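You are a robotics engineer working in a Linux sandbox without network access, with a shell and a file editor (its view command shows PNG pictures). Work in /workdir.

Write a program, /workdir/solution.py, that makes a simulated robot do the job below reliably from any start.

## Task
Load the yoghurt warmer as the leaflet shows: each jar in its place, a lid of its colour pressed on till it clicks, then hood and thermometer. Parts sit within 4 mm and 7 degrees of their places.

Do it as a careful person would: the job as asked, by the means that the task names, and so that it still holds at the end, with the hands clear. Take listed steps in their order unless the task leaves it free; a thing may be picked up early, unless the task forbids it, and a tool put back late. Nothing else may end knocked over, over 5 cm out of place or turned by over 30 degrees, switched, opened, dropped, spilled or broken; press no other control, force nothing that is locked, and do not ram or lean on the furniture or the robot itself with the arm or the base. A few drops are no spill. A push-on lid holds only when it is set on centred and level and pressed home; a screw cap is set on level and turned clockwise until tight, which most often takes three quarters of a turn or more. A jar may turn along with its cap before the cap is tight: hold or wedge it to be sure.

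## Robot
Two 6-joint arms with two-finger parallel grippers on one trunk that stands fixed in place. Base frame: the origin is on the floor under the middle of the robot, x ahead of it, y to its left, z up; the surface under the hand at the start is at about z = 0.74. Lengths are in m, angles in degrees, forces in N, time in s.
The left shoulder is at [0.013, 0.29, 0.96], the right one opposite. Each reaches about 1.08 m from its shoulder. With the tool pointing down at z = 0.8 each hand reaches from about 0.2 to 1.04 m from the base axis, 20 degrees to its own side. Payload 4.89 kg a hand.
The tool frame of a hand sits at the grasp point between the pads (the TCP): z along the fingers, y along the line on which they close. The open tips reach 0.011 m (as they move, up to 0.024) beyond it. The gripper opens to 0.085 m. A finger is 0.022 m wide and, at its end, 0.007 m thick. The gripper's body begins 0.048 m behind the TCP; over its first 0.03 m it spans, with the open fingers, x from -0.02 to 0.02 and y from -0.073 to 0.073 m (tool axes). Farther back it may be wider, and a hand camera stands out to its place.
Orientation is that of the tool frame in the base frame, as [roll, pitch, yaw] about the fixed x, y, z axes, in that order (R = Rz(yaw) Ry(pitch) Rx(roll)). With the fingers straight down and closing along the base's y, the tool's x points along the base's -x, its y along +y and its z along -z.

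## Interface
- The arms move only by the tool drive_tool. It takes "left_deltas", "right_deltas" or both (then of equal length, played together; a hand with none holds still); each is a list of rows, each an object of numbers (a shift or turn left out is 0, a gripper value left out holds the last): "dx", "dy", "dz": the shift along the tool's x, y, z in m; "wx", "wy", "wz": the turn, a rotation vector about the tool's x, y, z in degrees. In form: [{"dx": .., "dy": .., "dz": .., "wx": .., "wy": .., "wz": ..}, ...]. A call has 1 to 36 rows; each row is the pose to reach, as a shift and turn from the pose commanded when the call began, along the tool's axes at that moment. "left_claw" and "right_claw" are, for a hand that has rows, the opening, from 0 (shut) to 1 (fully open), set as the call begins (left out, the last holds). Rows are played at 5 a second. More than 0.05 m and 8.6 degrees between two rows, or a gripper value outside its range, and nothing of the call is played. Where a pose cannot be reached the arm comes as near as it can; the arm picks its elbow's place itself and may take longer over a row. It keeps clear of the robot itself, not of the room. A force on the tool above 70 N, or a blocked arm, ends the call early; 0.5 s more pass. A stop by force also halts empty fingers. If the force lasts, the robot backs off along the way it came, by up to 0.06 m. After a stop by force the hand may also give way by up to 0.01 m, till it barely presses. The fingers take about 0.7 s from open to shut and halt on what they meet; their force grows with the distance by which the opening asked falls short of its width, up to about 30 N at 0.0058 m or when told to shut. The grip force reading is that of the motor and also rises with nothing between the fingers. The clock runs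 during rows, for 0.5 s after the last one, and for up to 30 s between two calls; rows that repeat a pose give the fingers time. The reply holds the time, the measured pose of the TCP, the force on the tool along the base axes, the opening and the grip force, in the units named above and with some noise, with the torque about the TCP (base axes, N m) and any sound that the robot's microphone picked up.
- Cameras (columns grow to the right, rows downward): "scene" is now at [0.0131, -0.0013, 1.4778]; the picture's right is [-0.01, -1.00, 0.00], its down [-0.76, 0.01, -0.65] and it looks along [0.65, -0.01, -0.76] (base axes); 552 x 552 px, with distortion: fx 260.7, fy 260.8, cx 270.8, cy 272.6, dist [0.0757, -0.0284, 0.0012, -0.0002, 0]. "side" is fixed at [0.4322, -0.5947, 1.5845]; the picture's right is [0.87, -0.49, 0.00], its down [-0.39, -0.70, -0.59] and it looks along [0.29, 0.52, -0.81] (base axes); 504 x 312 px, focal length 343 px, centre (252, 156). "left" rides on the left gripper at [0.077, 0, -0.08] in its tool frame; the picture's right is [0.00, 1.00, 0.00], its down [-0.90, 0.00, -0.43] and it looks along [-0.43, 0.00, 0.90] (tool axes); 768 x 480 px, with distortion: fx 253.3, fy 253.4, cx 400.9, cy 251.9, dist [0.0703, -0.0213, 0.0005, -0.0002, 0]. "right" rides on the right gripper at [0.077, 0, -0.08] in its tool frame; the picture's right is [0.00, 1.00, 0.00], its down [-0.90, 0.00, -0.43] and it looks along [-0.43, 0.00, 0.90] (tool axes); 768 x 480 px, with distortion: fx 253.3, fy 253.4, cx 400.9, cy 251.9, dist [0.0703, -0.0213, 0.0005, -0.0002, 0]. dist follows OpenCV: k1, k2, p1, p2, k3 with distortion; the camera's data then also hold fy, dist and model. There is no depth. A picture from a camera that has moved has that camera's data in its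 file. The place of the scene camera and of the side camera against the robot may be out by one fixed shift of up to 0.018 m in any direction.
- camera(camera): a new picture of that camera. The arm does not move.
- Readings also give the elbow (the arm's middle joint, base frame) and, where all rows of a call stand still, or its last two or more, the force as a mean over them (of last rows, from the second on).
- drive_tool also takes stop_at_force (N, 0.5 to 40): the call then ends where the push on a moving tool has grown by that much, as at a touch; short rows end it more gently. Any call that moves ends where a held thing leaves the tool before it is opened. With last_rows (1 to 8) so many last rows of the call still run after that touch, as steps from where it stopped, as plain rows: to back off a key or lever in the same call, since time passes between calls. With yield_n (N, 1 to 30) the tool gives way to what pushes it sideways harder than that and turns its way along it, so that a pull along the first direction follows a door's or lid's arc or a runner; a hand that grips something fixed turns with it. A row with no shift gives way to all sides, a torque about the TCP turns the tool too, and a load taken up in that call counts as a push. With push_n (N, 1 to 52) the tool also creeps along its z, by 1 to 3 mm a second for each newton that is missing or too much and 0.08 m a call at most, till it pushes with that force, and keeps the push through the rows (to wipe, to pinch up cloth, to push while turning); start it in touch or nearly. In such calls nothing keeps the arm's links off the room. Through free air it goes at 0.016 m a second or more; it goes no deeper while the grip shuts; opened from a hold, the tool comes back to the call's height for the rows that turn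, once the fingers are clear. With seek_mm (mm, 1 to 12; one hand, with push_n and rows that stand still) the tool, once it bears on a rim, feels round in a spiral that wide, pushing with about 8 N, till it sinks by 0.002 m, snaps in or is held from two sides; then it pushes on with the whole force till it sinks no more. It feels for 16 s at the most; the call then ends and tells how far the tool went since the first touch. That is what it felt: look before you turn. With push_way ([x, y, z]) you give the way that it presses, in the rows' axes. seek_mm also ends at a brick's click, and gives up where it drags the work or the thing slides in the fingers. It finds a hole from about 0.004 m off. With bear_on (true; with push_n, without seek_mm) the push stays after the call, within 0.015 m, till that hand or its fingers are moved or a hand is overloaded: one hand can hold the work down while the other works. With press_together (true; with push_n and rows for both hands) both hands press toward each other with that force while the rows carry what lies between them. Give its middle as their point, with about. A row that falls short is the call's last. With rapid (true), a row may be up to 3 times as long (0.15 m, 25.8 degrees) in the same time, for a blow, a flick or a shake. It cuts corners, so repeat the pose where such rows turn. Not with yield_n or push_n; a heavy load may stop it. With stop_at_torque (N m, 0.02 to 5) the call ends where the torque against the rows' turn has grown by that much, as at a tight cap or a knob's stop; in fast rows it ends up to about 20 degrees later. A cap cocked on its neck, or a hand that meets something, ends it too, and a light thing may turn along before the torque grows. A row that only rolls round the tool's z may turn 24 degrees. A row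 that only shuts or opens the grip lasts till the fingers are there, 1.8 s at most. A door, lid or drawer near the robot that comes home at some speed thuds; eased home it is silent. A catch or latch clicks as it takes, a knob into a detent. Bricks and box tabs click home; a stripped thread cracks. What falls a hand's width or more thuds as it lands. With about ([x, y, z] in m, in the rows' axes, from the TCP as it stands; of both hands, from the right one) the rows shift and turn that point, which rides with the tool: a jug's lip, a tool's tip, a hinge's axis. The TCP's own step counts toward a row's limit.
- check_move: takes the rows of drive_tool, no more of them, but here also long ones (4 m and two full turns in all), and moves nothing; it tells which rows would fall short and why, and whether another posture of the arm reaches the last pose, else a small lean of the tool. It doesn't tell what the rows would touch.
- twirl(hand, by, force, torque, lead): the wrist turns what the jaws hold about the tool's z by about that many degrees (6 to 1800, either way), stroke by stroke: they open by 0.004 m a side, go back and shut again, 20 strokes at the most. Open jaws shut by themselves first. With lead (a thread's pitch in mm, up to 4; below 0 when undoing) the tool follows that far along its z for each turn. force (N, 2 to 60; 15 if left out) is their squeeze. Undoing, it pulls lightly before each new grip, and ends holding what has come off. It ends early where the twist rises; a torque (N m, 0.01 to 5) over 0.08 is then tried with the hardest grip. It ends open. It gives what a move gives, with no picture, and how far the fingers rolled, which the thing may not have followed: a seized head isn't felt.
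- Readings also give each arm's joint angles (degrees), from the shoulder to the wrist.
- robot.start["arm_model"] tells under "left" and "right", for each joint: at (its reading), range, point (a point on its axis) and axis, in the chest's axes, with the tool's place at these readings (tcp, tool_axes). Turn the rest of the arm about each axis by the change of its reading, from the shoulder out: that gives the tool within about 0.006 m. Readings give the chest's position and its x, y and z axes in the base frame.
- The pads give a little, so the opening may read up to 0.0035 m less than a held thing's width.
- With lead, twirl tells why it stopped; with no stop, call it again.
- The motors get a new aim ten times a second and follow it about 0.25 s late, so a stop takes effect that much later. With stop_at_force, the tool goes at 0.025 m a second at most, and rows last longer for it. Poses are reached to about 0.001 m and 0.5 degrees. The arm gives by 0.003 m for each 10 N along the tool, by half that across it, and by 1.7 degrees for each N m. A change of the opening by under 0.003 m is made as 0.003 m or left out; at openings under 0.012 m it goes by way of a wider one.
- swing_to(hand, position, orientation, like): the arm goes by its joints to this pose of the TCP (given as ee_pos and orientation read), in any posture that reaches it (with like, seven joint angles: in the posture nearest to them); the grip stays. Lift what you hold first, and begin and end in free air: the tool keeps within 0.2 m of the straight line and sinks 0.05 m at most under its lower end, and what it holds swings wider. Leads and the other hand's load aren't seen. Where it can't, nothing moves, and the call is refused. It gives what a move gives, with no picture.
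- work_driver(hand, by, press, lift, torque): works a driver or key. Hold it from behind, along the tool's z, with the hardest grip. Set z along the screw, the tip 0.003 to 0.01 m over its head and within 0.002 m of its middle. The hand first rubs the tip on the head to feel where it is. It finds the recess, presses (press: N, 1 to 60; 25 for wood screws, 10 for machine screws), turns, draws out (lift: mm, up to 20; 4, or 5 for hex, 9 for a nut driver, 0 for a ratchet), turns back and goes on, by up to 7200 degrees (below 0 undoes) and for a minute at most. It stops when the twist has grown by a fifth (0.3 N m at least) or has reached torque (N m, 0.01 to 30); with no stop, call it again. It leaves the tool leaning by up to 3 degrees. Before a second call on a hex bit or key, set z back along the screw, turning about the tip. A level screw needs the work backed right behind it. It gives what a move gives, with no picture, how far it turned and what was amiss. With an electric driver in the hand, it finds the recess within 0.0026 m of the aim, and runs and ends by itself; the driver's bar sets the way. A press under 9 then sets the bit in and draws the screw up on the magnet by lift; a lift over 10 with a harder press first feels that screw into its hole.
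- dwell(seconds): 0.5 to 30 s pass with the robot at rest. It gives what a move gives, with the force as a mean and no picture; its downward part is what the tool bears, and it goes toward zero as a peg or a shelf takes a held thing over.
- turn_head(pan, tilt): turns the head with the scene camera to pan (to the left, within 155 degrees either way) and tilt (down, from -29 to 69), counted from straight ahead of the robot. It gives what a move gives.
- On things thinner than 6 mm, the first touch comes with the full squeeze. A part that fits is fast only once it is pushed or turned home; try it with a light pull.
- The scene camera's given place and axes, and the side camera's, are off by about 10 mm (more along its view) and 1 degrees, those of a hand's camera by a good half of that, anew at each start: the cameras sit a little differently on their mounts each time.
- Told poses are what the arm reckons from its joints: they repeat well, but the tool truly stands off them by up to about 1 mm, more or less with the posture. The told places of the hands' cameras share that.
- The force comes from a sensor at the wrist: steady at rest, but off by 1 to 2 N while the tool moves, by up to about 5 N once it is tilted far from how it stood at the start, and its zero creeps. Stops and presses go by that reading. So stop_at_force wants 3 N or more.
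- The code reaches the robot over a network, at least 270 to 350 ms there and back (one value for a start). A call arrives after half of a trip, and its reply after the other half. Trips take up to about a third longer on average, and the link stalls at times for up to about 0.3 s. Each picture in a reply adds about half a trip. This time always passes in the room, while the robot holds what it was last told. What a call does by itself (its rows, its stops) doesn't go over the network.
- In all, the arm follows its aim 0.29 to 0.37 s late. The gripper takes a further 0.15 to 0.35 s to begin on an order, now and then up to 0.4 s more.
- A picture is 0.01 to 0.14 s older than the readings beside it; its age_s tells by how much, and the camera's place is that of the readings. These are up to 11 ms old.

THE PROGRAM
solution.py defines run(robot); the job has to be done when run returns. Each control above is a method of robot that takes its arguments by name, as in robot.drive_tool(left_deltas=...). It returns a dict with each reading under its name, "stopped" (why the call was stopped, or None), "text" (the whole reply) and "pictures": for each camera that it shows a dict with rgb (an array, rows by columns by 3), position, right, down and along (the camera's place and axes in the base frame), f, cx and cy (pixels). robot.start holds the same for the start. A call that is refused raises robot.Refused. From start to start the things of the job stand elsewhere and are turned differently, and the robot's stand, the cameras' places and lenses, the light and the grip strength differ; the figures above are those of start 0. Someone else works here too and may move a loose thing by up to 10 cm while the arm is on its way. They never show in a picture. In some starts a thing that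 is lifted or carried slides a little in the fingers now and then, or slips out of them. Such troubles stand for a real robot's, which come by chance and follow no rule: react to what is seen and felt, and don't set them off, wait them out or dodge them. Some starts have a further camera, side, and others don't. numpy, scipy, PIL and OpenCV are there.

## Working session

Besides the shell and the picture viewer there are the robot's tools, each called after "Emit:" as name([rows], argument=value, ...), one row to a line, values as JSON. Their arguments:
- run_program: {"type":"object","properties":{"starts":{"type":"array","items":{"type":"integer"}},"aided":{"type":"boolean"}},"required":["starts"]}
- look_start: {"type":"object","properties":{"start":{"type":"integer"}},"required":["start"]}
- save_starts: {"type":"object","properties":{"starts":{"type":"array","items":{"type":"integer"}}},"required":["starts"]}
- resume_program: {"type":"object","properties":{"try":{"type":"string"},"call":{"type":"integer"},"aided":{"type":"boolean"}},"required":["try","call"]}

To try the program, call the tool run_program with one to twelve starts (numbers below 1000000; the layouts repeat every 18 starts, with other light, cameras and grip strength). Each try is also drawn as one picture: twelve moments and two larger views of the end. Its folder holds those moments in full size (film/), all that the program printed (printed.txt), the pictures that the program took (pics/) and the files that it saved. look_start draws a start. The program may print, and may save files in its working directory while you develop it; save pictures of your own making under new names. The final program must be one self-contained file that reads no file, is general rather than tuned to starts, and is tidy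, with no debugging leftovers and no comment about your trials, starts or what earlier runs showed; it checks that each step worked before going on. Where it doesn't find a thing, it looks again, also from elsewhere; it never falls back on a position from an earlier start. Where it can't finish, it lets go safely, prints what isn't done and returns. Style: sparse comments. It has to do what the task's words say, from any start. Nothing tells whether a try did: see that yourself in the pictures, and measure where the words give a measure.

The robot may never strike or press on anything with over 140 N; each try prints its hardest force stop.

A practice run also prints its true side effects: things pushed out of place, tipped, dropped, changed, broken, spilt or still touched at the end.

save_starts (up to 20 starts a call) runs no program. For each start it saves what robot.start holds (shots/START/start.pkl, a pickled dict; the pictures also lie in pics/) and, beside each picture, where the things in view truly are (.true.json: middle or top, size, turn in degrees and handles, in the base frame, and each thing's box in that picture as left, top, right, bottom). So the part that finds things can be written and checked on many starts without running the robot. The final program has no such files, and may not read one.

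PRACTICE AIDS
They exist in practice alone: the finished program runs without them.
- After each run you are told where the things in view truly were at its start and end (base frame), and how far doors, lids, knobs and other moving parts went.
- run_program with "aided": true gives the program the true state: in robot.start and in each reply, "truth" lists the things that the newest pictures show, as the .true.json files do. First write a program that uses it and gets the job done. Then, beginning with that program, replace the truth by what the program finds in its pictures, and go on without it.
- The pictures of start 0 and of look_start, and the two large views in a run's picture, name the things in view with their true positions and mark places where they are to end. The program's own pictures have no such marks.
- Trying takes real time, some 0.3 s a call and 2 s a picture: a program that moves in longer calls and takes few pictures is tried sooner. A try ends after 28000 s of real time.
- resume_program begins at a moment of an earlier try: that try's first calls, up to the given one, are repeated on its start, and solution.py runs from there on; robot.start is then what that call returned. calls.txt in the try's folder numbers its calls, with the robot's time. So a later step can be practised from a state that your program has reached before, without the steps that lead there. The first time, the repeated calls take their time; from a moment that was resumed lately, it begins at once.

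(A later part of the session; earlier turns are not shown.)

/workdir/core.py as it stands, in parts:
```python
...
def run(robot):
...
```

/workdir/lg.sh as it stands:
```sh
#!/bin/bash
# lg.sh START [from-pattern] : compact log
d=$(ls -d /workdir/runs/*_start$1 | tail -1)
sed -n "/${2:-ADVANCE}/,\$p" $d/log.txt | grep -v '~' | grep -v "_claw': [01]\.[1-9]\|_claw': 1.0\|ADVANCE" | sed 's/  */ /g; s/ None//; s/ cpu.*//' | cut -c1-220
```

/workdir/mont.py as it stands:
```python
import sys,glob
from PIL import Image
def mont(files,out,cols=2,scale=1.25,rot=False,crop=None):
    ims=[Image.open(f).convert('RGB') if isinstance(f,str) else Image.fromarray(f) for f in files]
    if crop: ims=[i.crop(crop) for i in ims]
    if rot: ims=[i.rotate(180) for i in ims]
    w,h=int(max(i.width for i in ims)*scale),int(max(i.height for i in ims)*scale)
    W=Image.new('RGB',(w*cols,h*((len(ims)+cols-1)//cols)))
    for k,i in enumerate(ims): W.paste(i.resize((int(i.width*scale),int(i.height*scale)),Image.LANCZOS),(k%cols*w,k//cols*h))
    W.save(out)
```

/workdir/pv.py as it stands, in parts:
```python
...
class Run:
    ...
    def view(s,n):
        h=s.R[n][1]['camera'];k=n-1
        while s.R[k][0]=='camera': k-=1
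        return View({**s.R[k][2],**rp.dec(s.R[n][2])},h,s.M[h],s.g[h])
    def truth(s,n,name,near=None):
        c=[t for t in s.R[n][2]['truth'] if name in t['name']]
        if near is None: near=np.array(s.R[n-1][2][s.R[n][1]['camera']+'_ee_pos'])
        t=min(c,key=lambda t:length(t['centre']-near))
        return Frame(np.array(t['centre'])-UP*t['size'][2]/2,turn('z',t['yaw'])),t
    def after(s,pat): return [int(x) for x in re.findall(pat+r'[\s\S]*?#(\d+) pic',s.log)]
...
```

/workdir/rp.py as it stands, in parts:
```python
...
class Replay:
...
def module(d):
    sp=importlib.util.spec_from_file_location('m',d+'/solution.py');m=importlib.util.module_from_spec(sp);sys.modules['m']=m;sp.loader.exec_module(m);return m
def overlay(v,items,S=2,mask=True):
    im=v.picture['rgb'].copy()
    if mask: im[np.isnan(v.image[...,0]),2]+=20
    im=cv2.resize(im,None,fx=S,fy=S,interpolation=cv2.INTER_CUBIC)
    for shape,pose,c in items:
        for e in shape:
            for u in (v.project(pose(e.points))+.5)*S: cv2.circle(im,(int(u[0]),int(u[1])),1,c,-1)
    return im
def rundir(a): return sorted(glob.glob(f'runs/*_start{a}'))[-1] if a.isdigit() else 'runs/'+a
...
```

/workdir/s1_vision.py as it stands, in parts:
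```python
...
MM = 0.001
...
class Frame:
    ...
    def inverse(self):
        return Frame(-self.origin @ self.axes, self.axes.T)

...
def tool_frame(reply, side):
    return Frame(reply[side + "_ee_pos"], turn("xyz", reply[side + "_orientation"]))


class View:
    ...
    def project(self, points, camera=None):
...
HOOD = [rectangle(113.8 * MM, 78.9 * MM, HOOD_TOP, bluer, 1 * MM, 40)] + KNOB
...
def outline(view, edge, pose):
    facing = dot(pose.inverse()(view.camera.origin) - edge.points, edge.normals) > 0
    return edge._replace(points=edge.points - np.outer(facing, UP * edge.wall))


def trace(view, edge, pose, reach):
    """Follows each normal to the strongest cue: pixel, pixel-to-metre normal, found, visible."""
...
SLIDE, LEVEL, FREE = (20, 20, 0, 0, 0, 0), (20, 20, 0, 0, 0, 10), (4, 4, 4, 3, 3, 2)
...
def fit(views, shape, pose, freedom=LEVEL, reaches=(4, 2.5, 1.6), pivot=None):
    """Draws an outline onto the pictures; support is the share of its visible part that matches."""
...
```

Emit:
run_program(starts=[7,8,9,10,11,12,13,14], aided=true)

```text
start 7: the program ran to its end; ended at 999 s after 458 calls; force stops 0; side effects: none; picture: runs/012_start7/film.png
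truly, at the start (base frame, m): yoghurt warmer middle [0.68, 0.092, 0.765], turned -82.0 degrees; jar rack middle [0.696, 0.352, 0.769], turned -90.0 degrees; plain yoghurt jar middle [0.732, -0.323, 0.769], turned 61.0 degrees; plain yoghurt jar middle [0.734, -0.209, 0.769], turned -78.0 degrees; pandan yoghurt jar middle [0.645, -0.378, 0.769], turned -66.0 degrees; pandan yoghurt jar middle [0.718, -0.089, 0.769], turned 178.0 degrees; taro yoghurt jar middle [0.6, -0.102, 0.769], turned 175.0 degrees; taro yoghurt jar middle [0.631, -0.173, 0.769], turned 96.0 degrees; warmer hood middle [0.506, 0.391, 0.771], turned -93.0 degrees; dial thermometer middle [0.498, 0.227, 0.758], turned 70.0 degrees; jar lid middle [0.507, 0.019, 0.746], turned 19.0 degrees; jar lid middle [0.575, -0.251, 0.746], turned -89.0 degrees; jar lid middle [0.504, -0.355, 0.746], turned 168.0 degrees; jar lid middle [0.47, -0.267, 0.746], turned -106.0 degrees; jar lid middle [0.52, -0.091, 0.746], turned -87.0 degrees; jar lid middle [0.504, -0.173, 0.746], turned 164.0 degrees
truly, at the end (base frame, m): yoghurt warmer middle [0.681, 0.093, 0.765], turned -82.0 degrees; jar rack middle [0.68, 0.093, 0.779], turned -82.0 degrees; plain yoghurt jar middle [0.635, 0.16, 0.779], turned 100.0 degrees; plain yoghurt jar middle [0.707, 0.17, 0.779], turned -55.0 degrees; pandan yoghurt jar middle [0.644, 0.089, 0.779], turned -42.0 degrees; pandan yoghurt jar middle [0.717, 0.097, 0.779], turned -159.0 degrees; taro yoghurt jar middle [0.655, 0.018, 0.779], turned -161.0 degrees; taro yoghurt jar middle [0.728, 0.027, 0.779], turned 104.0 degrees; warmer hood middle [0.681, 0.092, 0.815], turned -82.0 degrees; dial thermometer middle [0.681, 0.092, 0.824], turned 87.0 degrees; jar lid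 middle [0.635, 0.16, 0.805], turned -5.0 degrees; jar lid middle [0.707, 0.17, 0.805], turned -81.0 degrees; jar lid middle [0.644, 0.089, 0.805], turned -169.0 degrees; jar lid middle [0.717, 0.097, 0.805], turned -98.0 degrees; jar lid middle [0.728, 0.027, 0.805], turned -94.0 degrees; jar lid middle [0.655, 0.018, 0.805], turned 173.0 degrees
Setback: the hood does not sit in its place.
The warmer is loaded.

start 8: the program ran to its end; ended at 855 s after 378 calls; force stops 0; side effects: none; picture: runs/012_start8/film.png
truly, at the start (base frame, m): yoghurt warmer middle [0.639, 0.158, 0.765], turned -95.0 degrees; jar rack middle [0.771, 0.457, 0.769], turned -15.0 degrees; plain yoghurt jar middle [0.764, -0.049, 0.769], turned 76.0 degrees; plain yoghurt jar middle [0.451, -0.226, 0.769], turned 178.0 degrees; pandan yoghurt jar middle [0.781, -0.242, 0.769], turned 85.0 degrees; pandan yoghurt jar middle [0.494, 0.037, 0.769], turned -60.0 degrees; taro yoghurt jar middle [0.756, -0.159, 0.769], turned -24.0 degrees; taro yoghurt jar middle [0.662, -0.06, 0.769], turned -78.0 degrees; warmer hood middle [0.491, 0.418, 0.771], turned 88.0 degrees; dial thermometer middle [0.622, -0.175, 0.758], turned 79.0 degrees; jar lid middle [0.451, -0.114, 0.746], turned -16.0 degrees; jar lid middle [0.531, -0.183, 0.746], turned -174.0 degrees; jar lid middle [0.542, -0.077, 0.746], turned -54.0 degrees; jar lid middle [0.693, -0.31, 0.746], turned 17.0 degrees; jar lid middle [0.461, -0.32, 0.746], turned -105.0 degrees; jar lid middle [0.583, -0.299, 0.746], turned -146.0 degrees
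truly, at the end (base frame, m): yoghurt warmer middle [0.639, 0.158, 0.765], turned -95.0 degrees; jar rack middle [0.64, 0.158, 0.779], turned -95.0 degrees; plain yoghurt jar middle [0.609, 0.233, 0.779], turned 117.0 degrees; plain yoghurt jar middle [0.684, 0.226, 0.779], turned 173.0 degrees; pandan yoghurt jar middle [0.604, 0.161, 0.779], turned 125.0 degrees; pandan yoghurt jar middle [0.677, 0.155, 0.779], turned -35.0 degrees; taro yoghurt jar middle [0.596, 0.09, 0.779], turned 2.0 degrees; taro yoghurt jar middle [0.671, 0.084, 0.779], turned -98.0 degrees; warmer hood middle [0.639, 0.158, 0.815], turned 85.0 degrees; dial thermometer middle [0.639, 0.158, 0.824], turned 115.0 degrees; jar lid middle [0.609, 0.233, 0.805], turned -7.0 degrees; jar lid middle [0.684, 0.226, 0.805], turned -149.0 degrees; jar lid middle [0.677, 0.155, 0.805], turned -43.0 degrees; jar lid middle [0.604, 0.161, 0.805], turned 42.0 degrees; jar lid middle [0.596, 0.09, 0.805], turned -95.0 degrees; jar lid middle [0.671, 0.084, 0.805], turned -121.0 degrees
Setback: the hood does not sit in its place.
The warmer is loaded.

start 9: the program ran to its end; ended at 1143 s after 527 calls; force stops 0; side effects: none; picture: runs/012_start9/film.png
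truly, at the start (base frame, m): yoghurt warmer middle [0.67, 0.087, 0.765], turned -98.0 degrees; jar rack middle [0.701, 0.391, 0.769], turned -92.0 degrees; plain yoghurt jar middle [0.784, -0.131, 0.769], turned 87.0 degrees; plain yoghurt jar middle [0.646, -0.283, 0.769], turned 65.0 degrees; pandan yoghurt jar middle [0.494, -0.394, 0.769], turned -179.0 degrees; pandan yoghurt jar middle [0.588, -0.101, 0.769], turned 69.0 degrees; taro yoghurt jar middle [0.832, -0.217, 0.769], turned 9.0 degrees; taro yoghurt jar middle [0.675, -0.174, 0.769], turned -15.0 degrees; warmer hood middle [0.52, 0.363, 0.771], turned -89.0 degrees; dial thermometer middle [0.576, -0.193, 0.758], turned -39.0 degrees; jar lid middle [0.597, -0.414, 0.746], turned 52.0 degrees; jar lid middle [0.552, -0.31, 0.746], turned -84.0 degrees; jar lid middle [0.477, -0.145, 0.746], turned -30.0 degrees; jar lid middle [0.464, -0.255, 0.746], turned -114.0 degrees; jar lid middle [0.472, -0.041, 0.746], turned 136.0 degrees; jar lid middle [0.732, -0.294, 0.746], turned -12.0 degrees
truly, at the end (base frame, m): yoghurt warmer middle [0.67, 0.087, 0.765], turned -98.0 degrees; jar rack middle [0.671, 0.086, 0.779], turned -98.0 degrees; plain yoghurt jar middle [0.645, 0.162, 0.779], turned 138.0 degrees; plain yoghurt jar middle [0.717, 0.151, 0.779], turned 87.0 degrees; pandan yoghurt jar middle [0.635, 0.091, 0.779], turned -171.0 degrees; pandan yoghurt jar middle [0.708, 0.08, 0.779], turned 76.0 degrees; taro yoghurt jar middle [0.625, 0.02, 0.779], turned 31.0 degrees; taro yoghurt jar middle [0.698, 0.01, 0.779], turned -23.0 degrees; warmer hood middle [0.671, 0.086, 0.815], turned -98.0 degrees; dial thermometer middle [0.67, 0.086, 0.824], turned 133.0 degrees; jar lid middle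 [0.717, 0.151, 0.805], turned 74.0 degrees; jar lid middle [0.645, 0.162, 0.805], turned -77.0 degrees; jar lid middle [0.708, 0.08, 0.805], turned -23.0 degrees; jar lid middle [0.635, 0.091, 0.805], turned -91.0 degrees; jar lid middle [0.698, 0.01, 0.805], turned 128.0 degrees; jar lid middle [0.625, 0.02, 0.805], turned -5.0 degrees
Setback: the green jar slipped out of the fingers.
Setback: the white jar slipped out of the fingers.
Setback: the hood does not sit in its place.
The warmer is loaded.

start 10: the program ran to its end; ended at 1161 s after 531 calls; force stops 0; side effects: sh probe is still touched; picture: runs/012_start10/film.png
truly, at the start (base frame, m): yoghurt warmer middle [0.835, 0.167, 0.765], turned -89.0 degrees; jar rack middle [0.87, 0.487, 0.769], turned -82.0 degrees; plain yoghurt jar middle [0.99, -0.1, 0.769], turned 172.0 degrees; plain yoghurt jar middle [0.873, -0.03, 0.769], turned -107.0 degrees; pandan yoghurt jar middle [0.706, -0.266, 0.769], turned -164.0 degrees; pandan yoghurt jar middle [0.826, -0.279, 0.769], turned 155.0 degrees; taro yoghurt jar middle [0.904, -0.117, 0.769], turned 65.0 degrees; taro yoghurt jar middle [0.817, -0.182, 0.769], turned 168.0 degrees; warmer hood middle [0.663, 0.442, 0.771], turned -90.0 degrees; dial thermometer middle [0.646, 0.264, 0.758], turned -79.0 degrees; jar lid middle [0.631, -0.113, 0.746], turned -91.0 degrees; jar lid middle [0.606, -0.189, 0.746], turned -91.0 degrees; jar lid middle [0.75, -0.014, 0.746], turned -3.0 degrees; jar lid middle [0.618, -0.289, 0.746], turned -70.0 degrees; jar lid middle [0.617, 0.069, 0.746], turned 118.0 degrees; jar lid middle [0.706, -0.126, 0.746], turned -91.0 degrees
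truly, at the end (base frame, m): yoghurt warmer middle [0.836, 0.167, 0.765], turned -89.0 degrees; jar rack middle [0.837, 0.167, 0.779], turned -89.0 degrees; plain yoghurt jar middle [0.873, 0.238, 0.779], turned 158.0 degrees; plain yoghurt jar middle [0.799, 0.239, 0.779], turned -121.0 degrees; pandan yoghurt jar middle [0.874, 0.168, 0.779], turned -122.0 degrees; pandan yoghurt jar middle [0.801, 0.168, 0.779], turned 155.0 degrees; taro yoghurt jar middle [0.802, 0.096, 0.779], turned 80.0 degrees; taro yoghurt jar middle [0.875, 0.097, 0.779], turned -161.0 degrees; warmer hood middle [0.835, 0.167, 0.815], turned -89.0 degrees; dial thermometer middle [0.647, 0.262, 0.757], turned -77.0 degrees; jar lid middle [0.799, 0.239, 0.805], turned -58.0 degrees; jar lid middle [0.873, 0.238, 0.805], turned -46.0 degrees; jar lid middle [0.874, 0.168, 0.805], turned 51.0 degrees; jar lid middle [0.801, 0.168, 0.805], turned -39.0 degrees; jar lid middle [0.802, 0.096, 0.805], turned 96.0 degrees; jar lid middle [0.875, 0.097, 0.805], turned -76.0 degrees
Setback: the white jar slipped out of the fingers.
Setback: the white lid slipped out of the fingers.
Setback: the purple lid slipped out of the fingers.
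Setback: the fingers missed the thermometer.
Setback: the fingers missed the thermometer.

          ~~~~~~^^^^^^^^^^^^^^^^^^^^^^^^^^^^^^^^^^^^^^^
  File "solution.py", line 1381, in _mi
    if Dev.mishaps>Dev.limit: raise KeyError('too many mishaps: '+m)
                              ^^^^^^^^^^^^^^^^^^^^^^^^^^^^^^^^^^^^^^
KeyError: 'too many mishaps: the fingers missed the thermometer'

start 11: the program did not end by itself; ended at 81 s after 42 calls; force stops 0; side effects: none; picture: runs/012_start11/film.png
truly, at the start (base frame, m): yoghurt warmer middle [0.807, 0.121, 0.765], turned -91.0 degrees; jar rack middle [0.85, 0.387, 0.769], turned -93.0 degrees; plain yoghurt jar middle [0.715, -0.254, 0.769], turned 18.0 degrees; plain yoghurt jar middle [0.671, 0.004, 0.769], turned 3.0 degrees; pandan yoghurt jar middle [0.906, -0.081, 0.769], turned 93.0 degrees; pandan yoghurt jar middle [0.823, -0.088, 0.769], turned 163.0 degrees; taro yoghurt jar middle [0.963, -0.185, 0.769], turned -111.0 degrees; taro yoghurt jar middle [0.809, -0.168, 0.769], turned -71.0 degrees; warmer hood middle [0.666, 0.386, 0.771], turned -84.0 degrees; dial thermometer middle [0.596, 0.068, 0.758], turned -65.0 degrees; jar lid middle [0.684, -0.169, 0.746], turned 139.0 degrees; jar lid middle [0.867, -0.273, 0.746], turned 26.0 degrees; jar lid middle [0.593, -0.164, 0.746], turned 68.0 degrees; jar lid middle [0.625, -0.25, 0.746], turned -90.0 degrees; jar lid middle [0.689, -0.073, 0.746], turned -163.0 degrees; jar lid middle [0.68, -0.405, 0.746], turned -124.0 degrees
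truly, at the end (base frame, m): yoghurt warmer middle [0.807, 0.121, 0.765], turned -91.0 degrees; jar rack middle [0.85, 0.387, 0.769], turned -93.0 degrees; plain yoghurt jar middle [0.715, -0.254, 0.769], turned 18.0 degrees; plain yoghurt jar middle [0.671, 0.004, 0.769], turned 3.0 degrees; pandan yoghurt jar middle [0.906, -0.081, 0.769], turned 93.0 degrees; pandan yoghurt jar middle [0.823, -0.088, 0.769], turned 163.0 degrees; taro yoghurt jar middle [0.963, -0.185, 0.769], turned -111.0 degrees; taro yoghurt jar middle [0.809, -0.168, 0.769], turned -71.0 degrees; warmer hood middle [0.666, 0.386, 0.771], turned -84.0 degrees; dial thermometer middle [0.596, 0.068, 0.758], turned -65.0 degrees; jar lid middle [0.684, -0.169, 0.746], turned 139.0 degrees; jar lid middle [0.867, -0.273, 0.746], turned 26.0 degrees; jar lid middle [0.593, -0.164, 0.746], turned 68.0 degrees; jar lid middle [0.625, -0.25, 0.746], turned -90.0 degrees; jar lid middle [0.689, -0.073, 0.746], turned -163.0 degrees; jar lid middle [0.68, -0.405, 0.746], turned -124.0 degrees

start 12: the program ran to its end; ended at 1077 s after 469 calls; force stops 0; side effects: none; picture: runs/012_start12/film.png
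truly, at the start (base frame, m): yoghurt warmer middle [0.831, 0.217, 0.765], turned -82.0 degrees; jar rack middle [0.863, 0.506, 0.769], turned -86.0 degrees; plain yoghurt jar middle [0.928, -0.096, 0.769], turned 43.0 degrees; plain yoghurt jar middle [0.612, -0.011, 0.769], turned -39.0 degrees; pandan yoghurt jar middle [0.62, 0.094, 0.769], turned -94.0 degrees; pandan yoghurt jar middle [0.813, 0.022, 0.769], turned -139.0 degrees; taro yoghurt jar middle [1.064, -0.173, 0.769], turned 166.0 degrees; taro yoghurt jar middle [0.81, -0.06, 0.769], turned -77.0 degrees; warmer hood middle [0.677, 0.534, 0.771], turned 89.0 degrees; dial thermometer middle [0.651, 0.171, 0.758], turned 89.0 degrees; jar lid middle [0.682, -0.131, 0.746], turned 145.0 degrees; jar lid middle [0.713, -0.041, 0.746], turned 178.0 degrees; jar lid middle [0.828, -0.154, 0.746], turned -176.0 degrees; jar lid middle [0.69, -0.229, 0.746], turned -58.0 degrees; jar lid middle [0.642, 0.366, 0.746], turned 104.0 degrees; jar lid middle [0.871, -0.244, 0.746], turned -175.0 degrees
truly, at the end (base frame, m): yoghurt warmer middle [0.831, 0.217, 0.765], turned -82.0 degrees; jar rack middle [0.831, 0.217, 0.779], turned -82.0 degrees; plain yoghurt jar middle [0.786, 0.283, 0.779], turned 48.0 degrees; plain yoghurt jar middle [0.858, 0.293, 0.779], turned -46.0 degrees; pandan yoghurt jar middle [0.868, 0.222, 0.779], turned -86.0 degrees; pandan yoghurt jar middle [0.795, 0.212, 0.779], turned -86.0 degrees; taro yoghurt jar middle [0.806, 0.141, 0.779], turned 158.0 degrees; taro yoghurt jar middle [0.877, 0.151, 0.779], turned -84.0 degrees; warmer hood middle [0.832, 0.217, 0.815], turned 98.0 degrees; dial thermometer middle [0.832, 0.218, 0.824], turned 109.0 degrees; jar lid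 middle [0.786, 0.283, 0.805], turned 168.0 degrees; jar lid middle [0.858, 0.293, 0.805], turned -174.0 degrees; jar lid middle [0.795, 0.212, 0.805], turned -162.0 degrees; jar lid middle [0.868, 0.222, 0.805], turned -35.0 degrees; jar lid middle [0.877, 0.151, 0.805], turned 51.0 degrees; jar lid middle [0.806, 0.141, 0.805], turned -168.0 degrees
Setback: the rack slipped out of the fingers.
Setback: the white jar slipped out of the fingers.
The warmer is loaded.

start 13: the program ran to its end; ended at 1146 s after 523 calls; force stops 0; side effects: none; picture: runs/012_start13/film.png
truly, at the start (base frame, m): yoghurt warmer middle [0.679, 0.192, 0.765], turned -94.0 degrees; jar rack middle [0.771, 0.482, 0.769], turned -81.0 degrees; plain yoghurt jar middle [0.734, -0.057, 0.769], turned 28.0 degrees; plain yoghurt jar middle [0.83, 0.131, 0.769], turned -160.0 degrees; pandan yoghurt jar middle [0.649, -0.355, 0.769], turned 97.0 degrees; pandan yoghurt jar middle [1.003, -0.166, 0.769], turned 46.0 degrees; taro yoghurt jar middle [0.745, -0.166, 0.769], turned 104.0 degrees; taro yoghurt jar middle [0.638, -0.109, 0.769], turned 115.0 degrees; warmer hood middle [0.568, 0.522, 0.771], turned 93.0 degrees; dial thermometer middle [0.487, 0.217, 0.758], turned 21.0 degrees; jar lid middle [0.746, -0.28, 0.746], turned 62.0 degrees; jar lid middle [0.541, -0.155, 0.746], turned -81.0 degrees; jar lid middle [0.609, 0.021, 0.746], turned -4.0 degrees; jar lid middle [0.518, -0.027, 0.746], turned 33.0 degrees; jar lid middle [0.515, 0.097, 0.746], turned -151.0 degrees; jar lid middle [0.582, -0.243, 0.746], turned -15.0 degrees
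truly, at the end (base frame, m): yoghurt warmer middle [0.679, 0.192, 0.765], turned -94.0 degrees; jar rack middle [0.679, 0.193, 0.779], turned -94.0 degrees; plain yoghurt jar middle [0.721, 0.263, 0.779], turned 8.0 degrees; plain yoghurt jar middle [0.648, 0.267, 0.779], turned -179.0 degrees; pandan yoghurt jar middle [0.717, 0.191, 0.779], turned 93.0 degrees; pandan yoghurt jar middle [0.643, 0.196, 0.779], turned 28.0 degrees; taro yoghurt jar middle [0.637, 0.125, 0.779], turned 130.0 degrees; taro yoghurt jar middle [0.711, 0.119, 0.779], turned 112.0 degrees; warmer hood middle [0.679, 0.192, 0.815], turned 86.0 degrees; dial thermometer middle [0.487, 0.217, 0.758], turned 21.0 degrees; jar lid middle [0.648, 0.267, 0.805], turned 88.0 degrees; jar lid middle [0.721, 0.263, 0.805], turned -70.0 degrees; jar lid middle [0.643, 0.196, 0.805], turned 52.0 degrees; jar lid middle [0.717, 0.191, 0.805], turned 44.0 degrees; jar lid middle [0.711, 0.119, 0.805], turned -140.0 degrees; jar lid middle [0.637, 0.125, 0.805], turned -4.0 degrees
Setback: no hand can take the thermometer.
Setback: no hand can take the thermometer.
Setback: no hand can take the thermometer.
Setback: no hand can take the thermometer.
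Setback: no hand can take the thermometer.
          ~~~~~~^^^^^^^^^^^^^^^^^^^^^^^^^^^^^^^^^^^^^^^^^^
  File "solution.py", line 1381, in _mi
    if Dev.mishaps>Dev.limit: raise KeyError('too many mishaps: '+m)
                              ^^^^^^^^^^^^^^^^^^^^^^^^^^^^^^^^^^^^^^
KeyError: 'too many mishaps: no hand can take the thermometer'

start 14: the program ran to its end; ended at 1163 s after 555 calls; force stops 0; side effects: sh probe is still touched; picture: runs/012_start14/film.png
truly, at the start (base frame, m): yoghurt warmer middle [0.74, 0.12, 0.765], turned -90.0 degrees; jar rack middle [0.812, 0.478, 0.769], turned -101.0 degrees; plain yoghurt jar middle [0.955, -0.336, 0.769], turned 134.0 degrees; plain yoghurt jar middle [0.773, -0.31, 0.769], turned 85.0 degrees; pandan yoghurt jar middle [0.769, -0.062, 0.769], turned 53.0 degrees; pandan yoghurt jar middle [0.906, -0.144, 0.769], turned -131.0 degrees; taro yoghurt jar middle [0.658, -0.117, 0.769], turned -1.0 degrees; taro yoghurt jar middle [0.87, 0.011, 0.769], turned -175.0 degrees; warmer hood middle [0.607, 0.431, 0.771], turned -94.0 degrees; dial thermometer middle [0.86, 0.302, 0.758], turned 10.0 degrees; jar lid middle [0.571, -0.164, 0.746], turned 79.0 degrees; jar lid middle [0.597, -0.252, 0.746], turned -150.0 degrees; jar lid middle [0.589, 0.249, 0.746], turned 38.0 degrees; jar lid middle [0.603, -0.007, 0.746], turned -82.0 degrees; jar lid middle [0.79, -0.19, 0.746], turned -38.0 degrees; jar lid middle [0.669, -0.35, 0.746], turned -27.0 degrees
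truly, at the end (base frame, m): yoghurt warmer middle [0.74, 0.12, 0.765], turned -90.0 degrees; jar rack middle [0.741, 0.121, 0.779], turned -90.0 degrees; plain yoghurt jar middle [0.779, 0.192, 0.779], turned 163.0 degrees; plain yoghurt jar middle [0.706, 0.193, 0.779], turned 116.0 degrees; pandan yoghurt jar middle [0.779, 0.12, 0.779], turned 83.0 degrees; pandan yoghurt jar middle [0.705, 0.121, 0.779], turned -131.0 degrees; taro yoghurt jar middle [0.779, 0.049, 0.779], turned -16.0 degrees; taro yoghurt jar middle [0.705, 0.049, 0.779], turned -145.0 degrees; warmer hood middle [0.74, 0.12, 0.815], turned -90.0 degrees; dial thermometer middle [0.864, 0.303, 0.758], turned 9.0 degrees; jar lid middle [0.779, 0.192, 0.805], turned 94.0 degrees; jar lid middle [0.706, 0.193, 0.805], turned -136.0 degrees; jar lid middle [0.705, 0.121, 0.805], turned 53.0 degrees; jar lid middle [0.779, 0.12, 0.805], turned -82.0 degrees; jar lid middle [0.779, 0.049, 0.805], turned -38.0 degrees; jar lid middle [0.705, 0.049, 0.805], turned -12.0 degrees
Setback: the fingers missed the white lid.
Setback: the hood does not sit in its place.
Setback: the fingers missed the thermometer.
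Setback: the fingers missed the thermometer.
Setback: the fingers missed the thermometer.

          ~~~~~~^^^^^^^^^^^^^^^^^^^^^^^^^^^^^^^^^^^^^^^
  File "solution.py", line 1381, in _mi
    if Dev.mishaps>Dev.limit: raise KeyError('too many mishaps: '+m)
                              ^^^^^^^^^^^^^^^^^^^^^^^^^^^^^^^^^^^^^^
KeyError: 'too many mishaps: the fingers missed the thermometer'
```

```bash
cd /workdir; tail -n 7 runs/012_start11/log.txt | cut -c1-200; cat runs/012_start11/printed.txt | head -5; for s in 7 8; do ./lg.sh $s "PICK.*hood" | sed '/MISHAP/q' | grep -v "pic\|find_w\|refit" | head -30; done; for s in 10 14; do ./lg.sh $s "PICK.*thermo" | sed '/MISHAP/q' | grep -v pic| head -12; done; grep -h "spot.*thermo" runs/012_start13/log.txt | tail -1
```

```text
  #38 pic left
  #39~ t76 l [ 597.6 -160.8  139. ] F [0.3 0.  0.1] w85.3   
  #40 pic left
  #41~ t80 l [ 597.9 -161.6  120. ] F [-0.5  0.5  0.1] w85.3   
  #42 pic left
  cal [ -3.5  -4.8   3.3  10.9  -2.8 -10.7] 25
  cal [-1.9 -5.1 13.6  0.8  2.1  2.4] 13
PICK left hood grip(w28 lean0)
 fit s0.92 v0.88 [ 0.4 -0.2 0.5] [ 0.3 -0. 0.4]
 #281 t648 l [506.2 390.2 66.3] F [ 0.2 -1. 0.1] w52.4 {'force': 5} 
INSERT left hood on warmer [ 0. 0. 44.] y-180.0
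 load s0.58/0.58 [-0.7 -0.1 0.5] [ 0.1 -0.7 1. ] MOVED err [-1.2 -0.3 0.5] yaw 1.2 tilt 1
 load s0.49/0.59 [ 0.8 0.1 -1.5] [-0.1 0.5 -0.9] err [-1.6 -0.3 1.4] yaw 0.8 tilt 1
 fit s0.88 v0.33 [ 0.2 -0.2 0. ] [ 0. 0. -0.]
 fit s0.03 v0.01 [ 0. -0.7 0. ] [0. 0. 0.3]
 #289 t668 l [681.6 92.2 117.5] F [ 0.7 -0.6 -2.7] w28.1 {'force': 5} touch
 #290 t670 l [681.8 92.7 113.2] F [ 0. -0.6 1. ] w28.1 {'force': 10} touch
 #292 t674 l [683.9 92.9 113.7] F [-0.1 -1.4 -2. ] w28.1 {'force': 5} touch
 #293 t676 l [684.2 92.9 113.6] F [ 0.1 -1.1 0.4] w28.1 {'force': 10} touch
 #295 t679 l [680.3 92.3 114.8] F [ 0. -1.8 -1.9] w28.1 {'force': 5} touch
 #296 t681 l [680.7 92.2 113.8] F [ 0.5 -1.6 -1.6] w28.1 {'force': 10} touch
 #298 t684 l [682.8 91. 117.1] F [ 0.4 -2. -1.8] w28.1 {'force': 5} touch
 #299 t686 l [683.1 90.6 117. ] F [-0.1 -1.3 0.7] w28.1 {'force': 10} touch
 #301 t689 l [681.9 94.5 117.2] F [ 0.5 -1.3 -2.2] w28.1 {'force': 5} touch
 #302 t691 l [681.7 94.5 117. ] F [ 0.4 -1.1 -2.2] w28.1 {'force': 10} touch
 #304 t694 l [682.4 93. 113.4] F [-0.4 -0.9 -2.4] w28.1 {'force': 5} touch
 #305 t696 l [682.6 92.9 113.4] F [ 0.4 -0.9 0.1] w28.1 {'force': 10} touch
 #307 t699 l [682.7 92.6 116.9] F [ 0.2 -1.5 -2.7] w28.1 {'force': 5} touch
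 #308 t701 l [683.1 92.6 116.6] F [ 0.2 -1.4 -0.3] w28.1 {'force': 10} touch
 #310 t704 l [685.3 91.4 116.7] F [ 0.5 -1.1 -1. ] w28.1 {'force': 5} touch
 #311 t706 l [685.5 91.4 116.7] F [ 0.1 -1.2 0.7] w28.1 {'force': 10} touch
 #313 t709 l [680.6 94.7 116.9] F [ 0.3 -1.2 -1.6] w28.1 {'force': 5} touch
 #314 t711 l [681. 94.4 112.9] F [ 0.2 -1.4 0.5] w28.1 {'force': 10} touch
 #316 t714 l [680.8 90.9 113.7] F [-0.4 -1.3 -1. ] w28.1 {'force': 5} touch
 #317 t716 l [681.1 90.7 112.7] F [-0.6 -0.7 -0.2] w28.1 {'force': 10} touch
 #319 t720 l [684.5 95.1 116.4] F [ 0.6 -2.1 -1.1] w28.1 {'force': 5} touch
 #320 t721 l [684.7 95.1 116.1] F [-0.2 -1. 1.2] w28.1 {'force': 10} touch
PICK left hood grip(w28 lean0)
 fit s0.94 v0.88 [-0. -0.1 -0.2] [ 0.3 0. -0.1]
 #287 t673 l [490.5 417.9 64.5] F [-0.3 -0.3 0.9] w52.4 {'force': 5} 
INSERT left hood on warmer [ 0. 0. 44.] y180.0
 load s0.62/0.65 [-1.4 0.2 -0.7] [0.1 1.6 0.5] MOVED err [-0.6 -0.2 0.1] yaw 0.7 tilt 0
 load s0.56/0.56 [ 0.2 -0.4 -1. ] [-0. -0.2 -0.7] MOVED err [-0.3 -0.1 -1.3] yaw -0.0 tilt 0
 fit s1.00 v0.32 [0.1 0.1 0. ] [0. 0. 0.1]
 fit s0.03 v0.01 [ 0.1 -0. 0. ] [0. 0. 0.]
 #295 t693 l [638.7 157.5 112.3] F [-0.6 0.6 -1.2] w27.9 {'force': 5} touch
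CONFIRM left hood [ 0. 0. 44.] y180.0
 fit s0.91 v0.88 [-0.1 -1.7 3.4] [-2.1 0.1 0.2]
 fit s0.91 v0.91 [-0.1 -1.8 3.4] [-2.1 0. 0.3]
 fit s0.92 v0.80 [-0.2 -1.5 3.8] [-2. -0.1 0.3]
 fit s0.94 v0.77 [ 0. -1.7 3.8] [-2.1 0.1 0.2]
MISHAP the hood does not sit in its place
PICK left thermometer grip(w12 lean0)
 fit s0.69 v1.00 [ 1.8 -0.6 0. ] [0. 0. 1.2]
 examine_thermometer [617.3 258.9 758. ] y12.0 
 #446 t1003 l [617.6 258.7 47.5] F [-0.9 0.3 0. ] w35.8 {'force': 5} 
 #447 t1005 l [617.6 258.8 47. ] F [-0.6 0.5 0. ] w14.1 {'_claw': 0.0} 
MISHAP the fingers missed the thermometer
PICK left thermometer grip(w12 lean0)
 fit s0.88 v1.00 [-0.9 0.1 0. ] [ 0. 0. -0.]
 examine_thermometer [864.6 273. 758. ] y100.0 
 #428 t917 l [864.4 272.9 47.2] F [-0.3 0.6 0.5] w35.9 {'force': 5} 
 #429 t919 l [864.4 272.9 47.3] F [0.1 0.5 1. ] w14.1 {'_claw': 0.0} 
MISHAP the fingers missed the thermometer
  spot None block [524 238   0]; thermometer [497 190 110]
```

```bash
cd /workdir && cat > t14.py <<'E'
from pv import *
ims=[]
for st in (7,8):
    R=Run(st);n=R.after(r'INSERT \w+ hood')[0];n0=R.after(r'PICK \w+ hood')[0]
    v0=R.view(n0);P=fit([v0],HOOD,R.truth(n0,'hood')[0],LEVEL).pose
    L=tool_frame(R.R[n0+4][2],'left').inverse()@P
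    v=R.view(n);P=v.tool@L
    im=rp.overlay(v,[],2,True)
    for e in HOOD:
        e=outline(v,e,P);px,ac,fo,vi=trace(v,e,P,3*MM)
        for u,q,f in zip(v.project(P(e.points)),px,fo):
            cv2.circle(im,tuple(np.int32((u+.5)*2)),1,(255,0,0),-1)
            if f: cv2.circle(im,tuple(np.int32((q+.5)*2)),2,(255,255,0),-1)
    ims.append(im)
mont(ims[:1],'v/a.png',cols=1,scale=1,rot=True)
E
OMP_NUM_THREADS=1 python t14.py; cat > t16.py <<'E'
import rp,sys,faulthandler,resource
faulthandler.dump_traceback_later(100,exit=True)
d=rp.rundir(sys.argv[1]);m=rp.module(d)
m.run(rp.Replay(d),False);print(resource.getrusage(0).ru_maxrss)
E
OMP_NUM_THREADS=1 python t16.py 11 2>&1 | tail -12 | cut -c1-200; tail -n 16 $(ls -t /tmp/replay*.txt | head -1) | cut -c1-600 | head -4; grep -n spot runs/012_start11/log.txt | cut -c1-400
```

```text
sk
    reply = control(**arguments)
  File "/workdir/runs/012_start11/solution.py", line 1319, in call
    r=getattr(s.r,name)(**k); Dev.n+=1
  File "/workdir/rp.py", line 17, in call
    n,_,r=s.R[s.i];assert n==name,(s.i,n,name);return dec(r)
          ~~~^^^^^
IndexError: list index out of range

665444
    if self.follow(self.path(self.aim, goal, step)):
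       ~~~~~~~~~~~^^^^^^^^^^^^^^^^^^^^^^^^^^^^^^^^^
  File "/workdir/runs/012_start11/solution.py", line 703, in follow
    if self.drive(batch + batch[-1:]):
34:  spot None leaflet [991 205   9]; green lid [ 631 -246    0]; purple lid [ 685 -402    0]; green lid [ 597 -161    0]; purple lid [695 -73   0]
```

View /workdir/v/a.png

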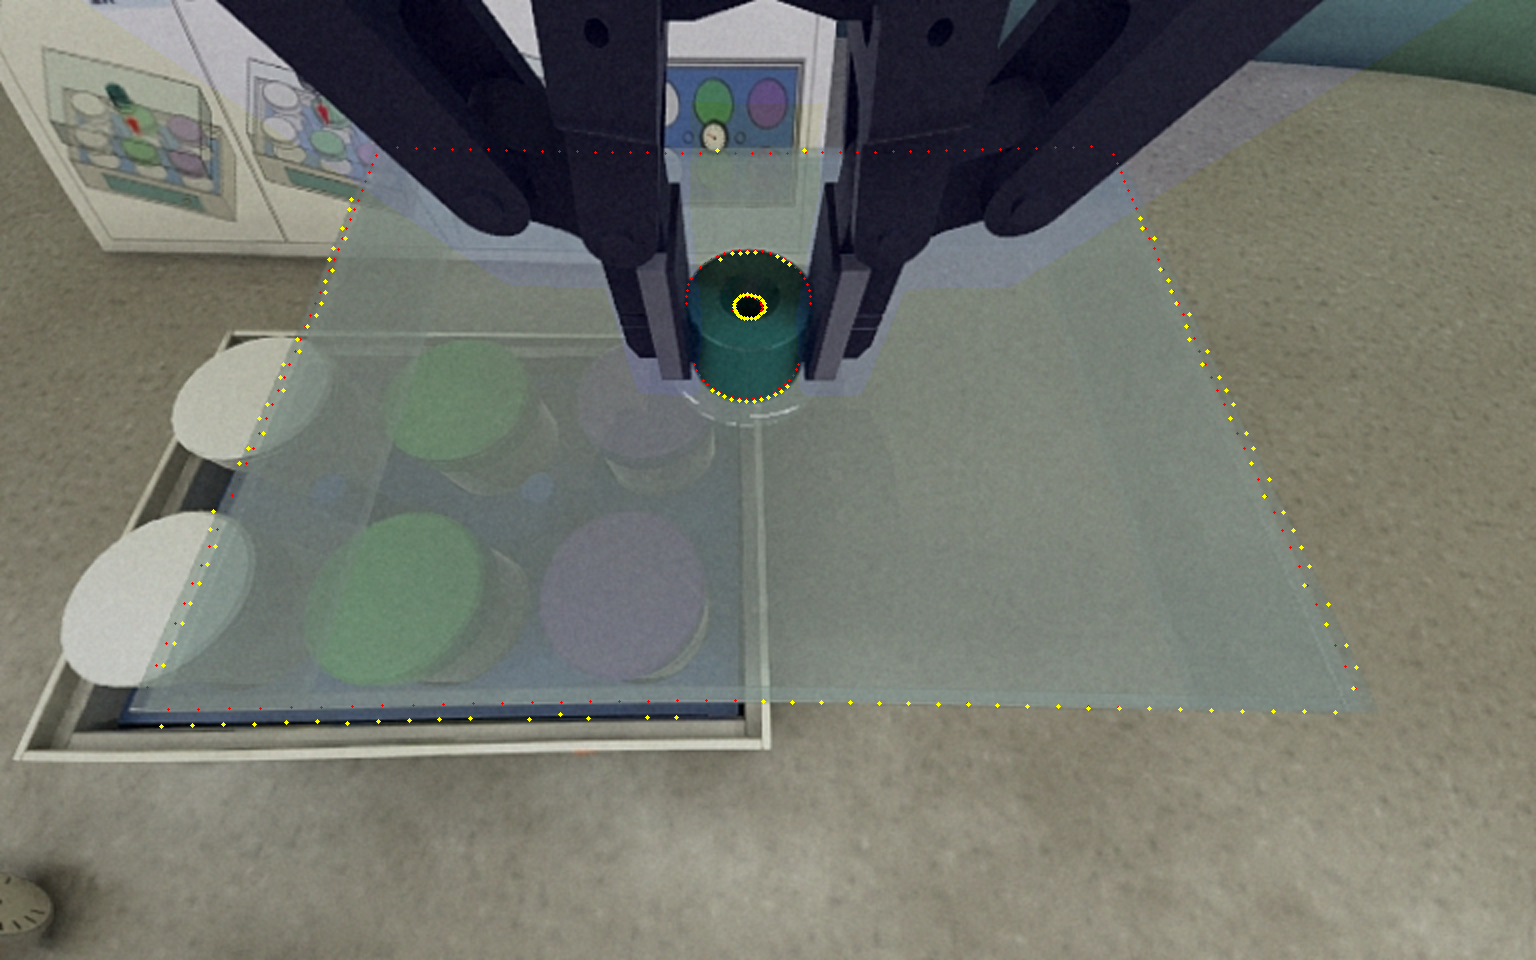

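```bash
cd /workdir && free -m | head -2; cat /sys/fs/cgroup/memory.max /sys/fs/cgroup/memory.events /sys/fs/cgroup/memory.peak 2>/dev/null | tr '\n' ' '; ls -la runs/012_start11 | head -12; tail -n 3 runs/012_start11/calls.txt; grep -h "ADVANCE" runs/012_start*/log.txt | awk 'NR==1'; for s in 7 8 9 12; do grep "cpu" runs/012_start$s/log.txt | sed -n '1p;$p' | sed 's/.*cpu//' | tr '\n' ' '; done; dmesg 2>/dev/null | grep -i "out of memory\|killed" | tail -3
```

```text
               total        used        free      shared  buff/cache   available
Mem:            3984         354        3189          13         668        3630
total 10656
drwxr-xr-x  4 agent agent    4096 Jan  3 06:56 .
drwxr-xr-x 42 agent agent    4096 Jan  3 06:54 ..
-rw-r--r--  1 agent agent     796 Jan  1  1970 calls.txt
drwxr-xr-x  2 agent agent    4096 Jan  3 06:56 film
-rw-r--r--  1 agent agent 1088905 Jan  1  1970 film.png
-rw-r--r--  1 agent agent    2076 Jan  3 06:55 log.txt
drwxr-xr-x  2 agent agent    4096 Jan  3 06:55 pics
-rw-r--r--  1 agent agent       0 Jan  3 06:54 printed.txt
-rw-r--r--  1 agent agent 9728729 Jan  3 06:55 rec.pkl
-rw-r--r--  1 agent agent   63814 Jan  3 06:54 solution.py
40 76.8 s camera
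41 80.3 s drive_tool
42 80.6 s camera
ADVANCE [1] cpu43
44 67 43 64 44 96 44 94 
```

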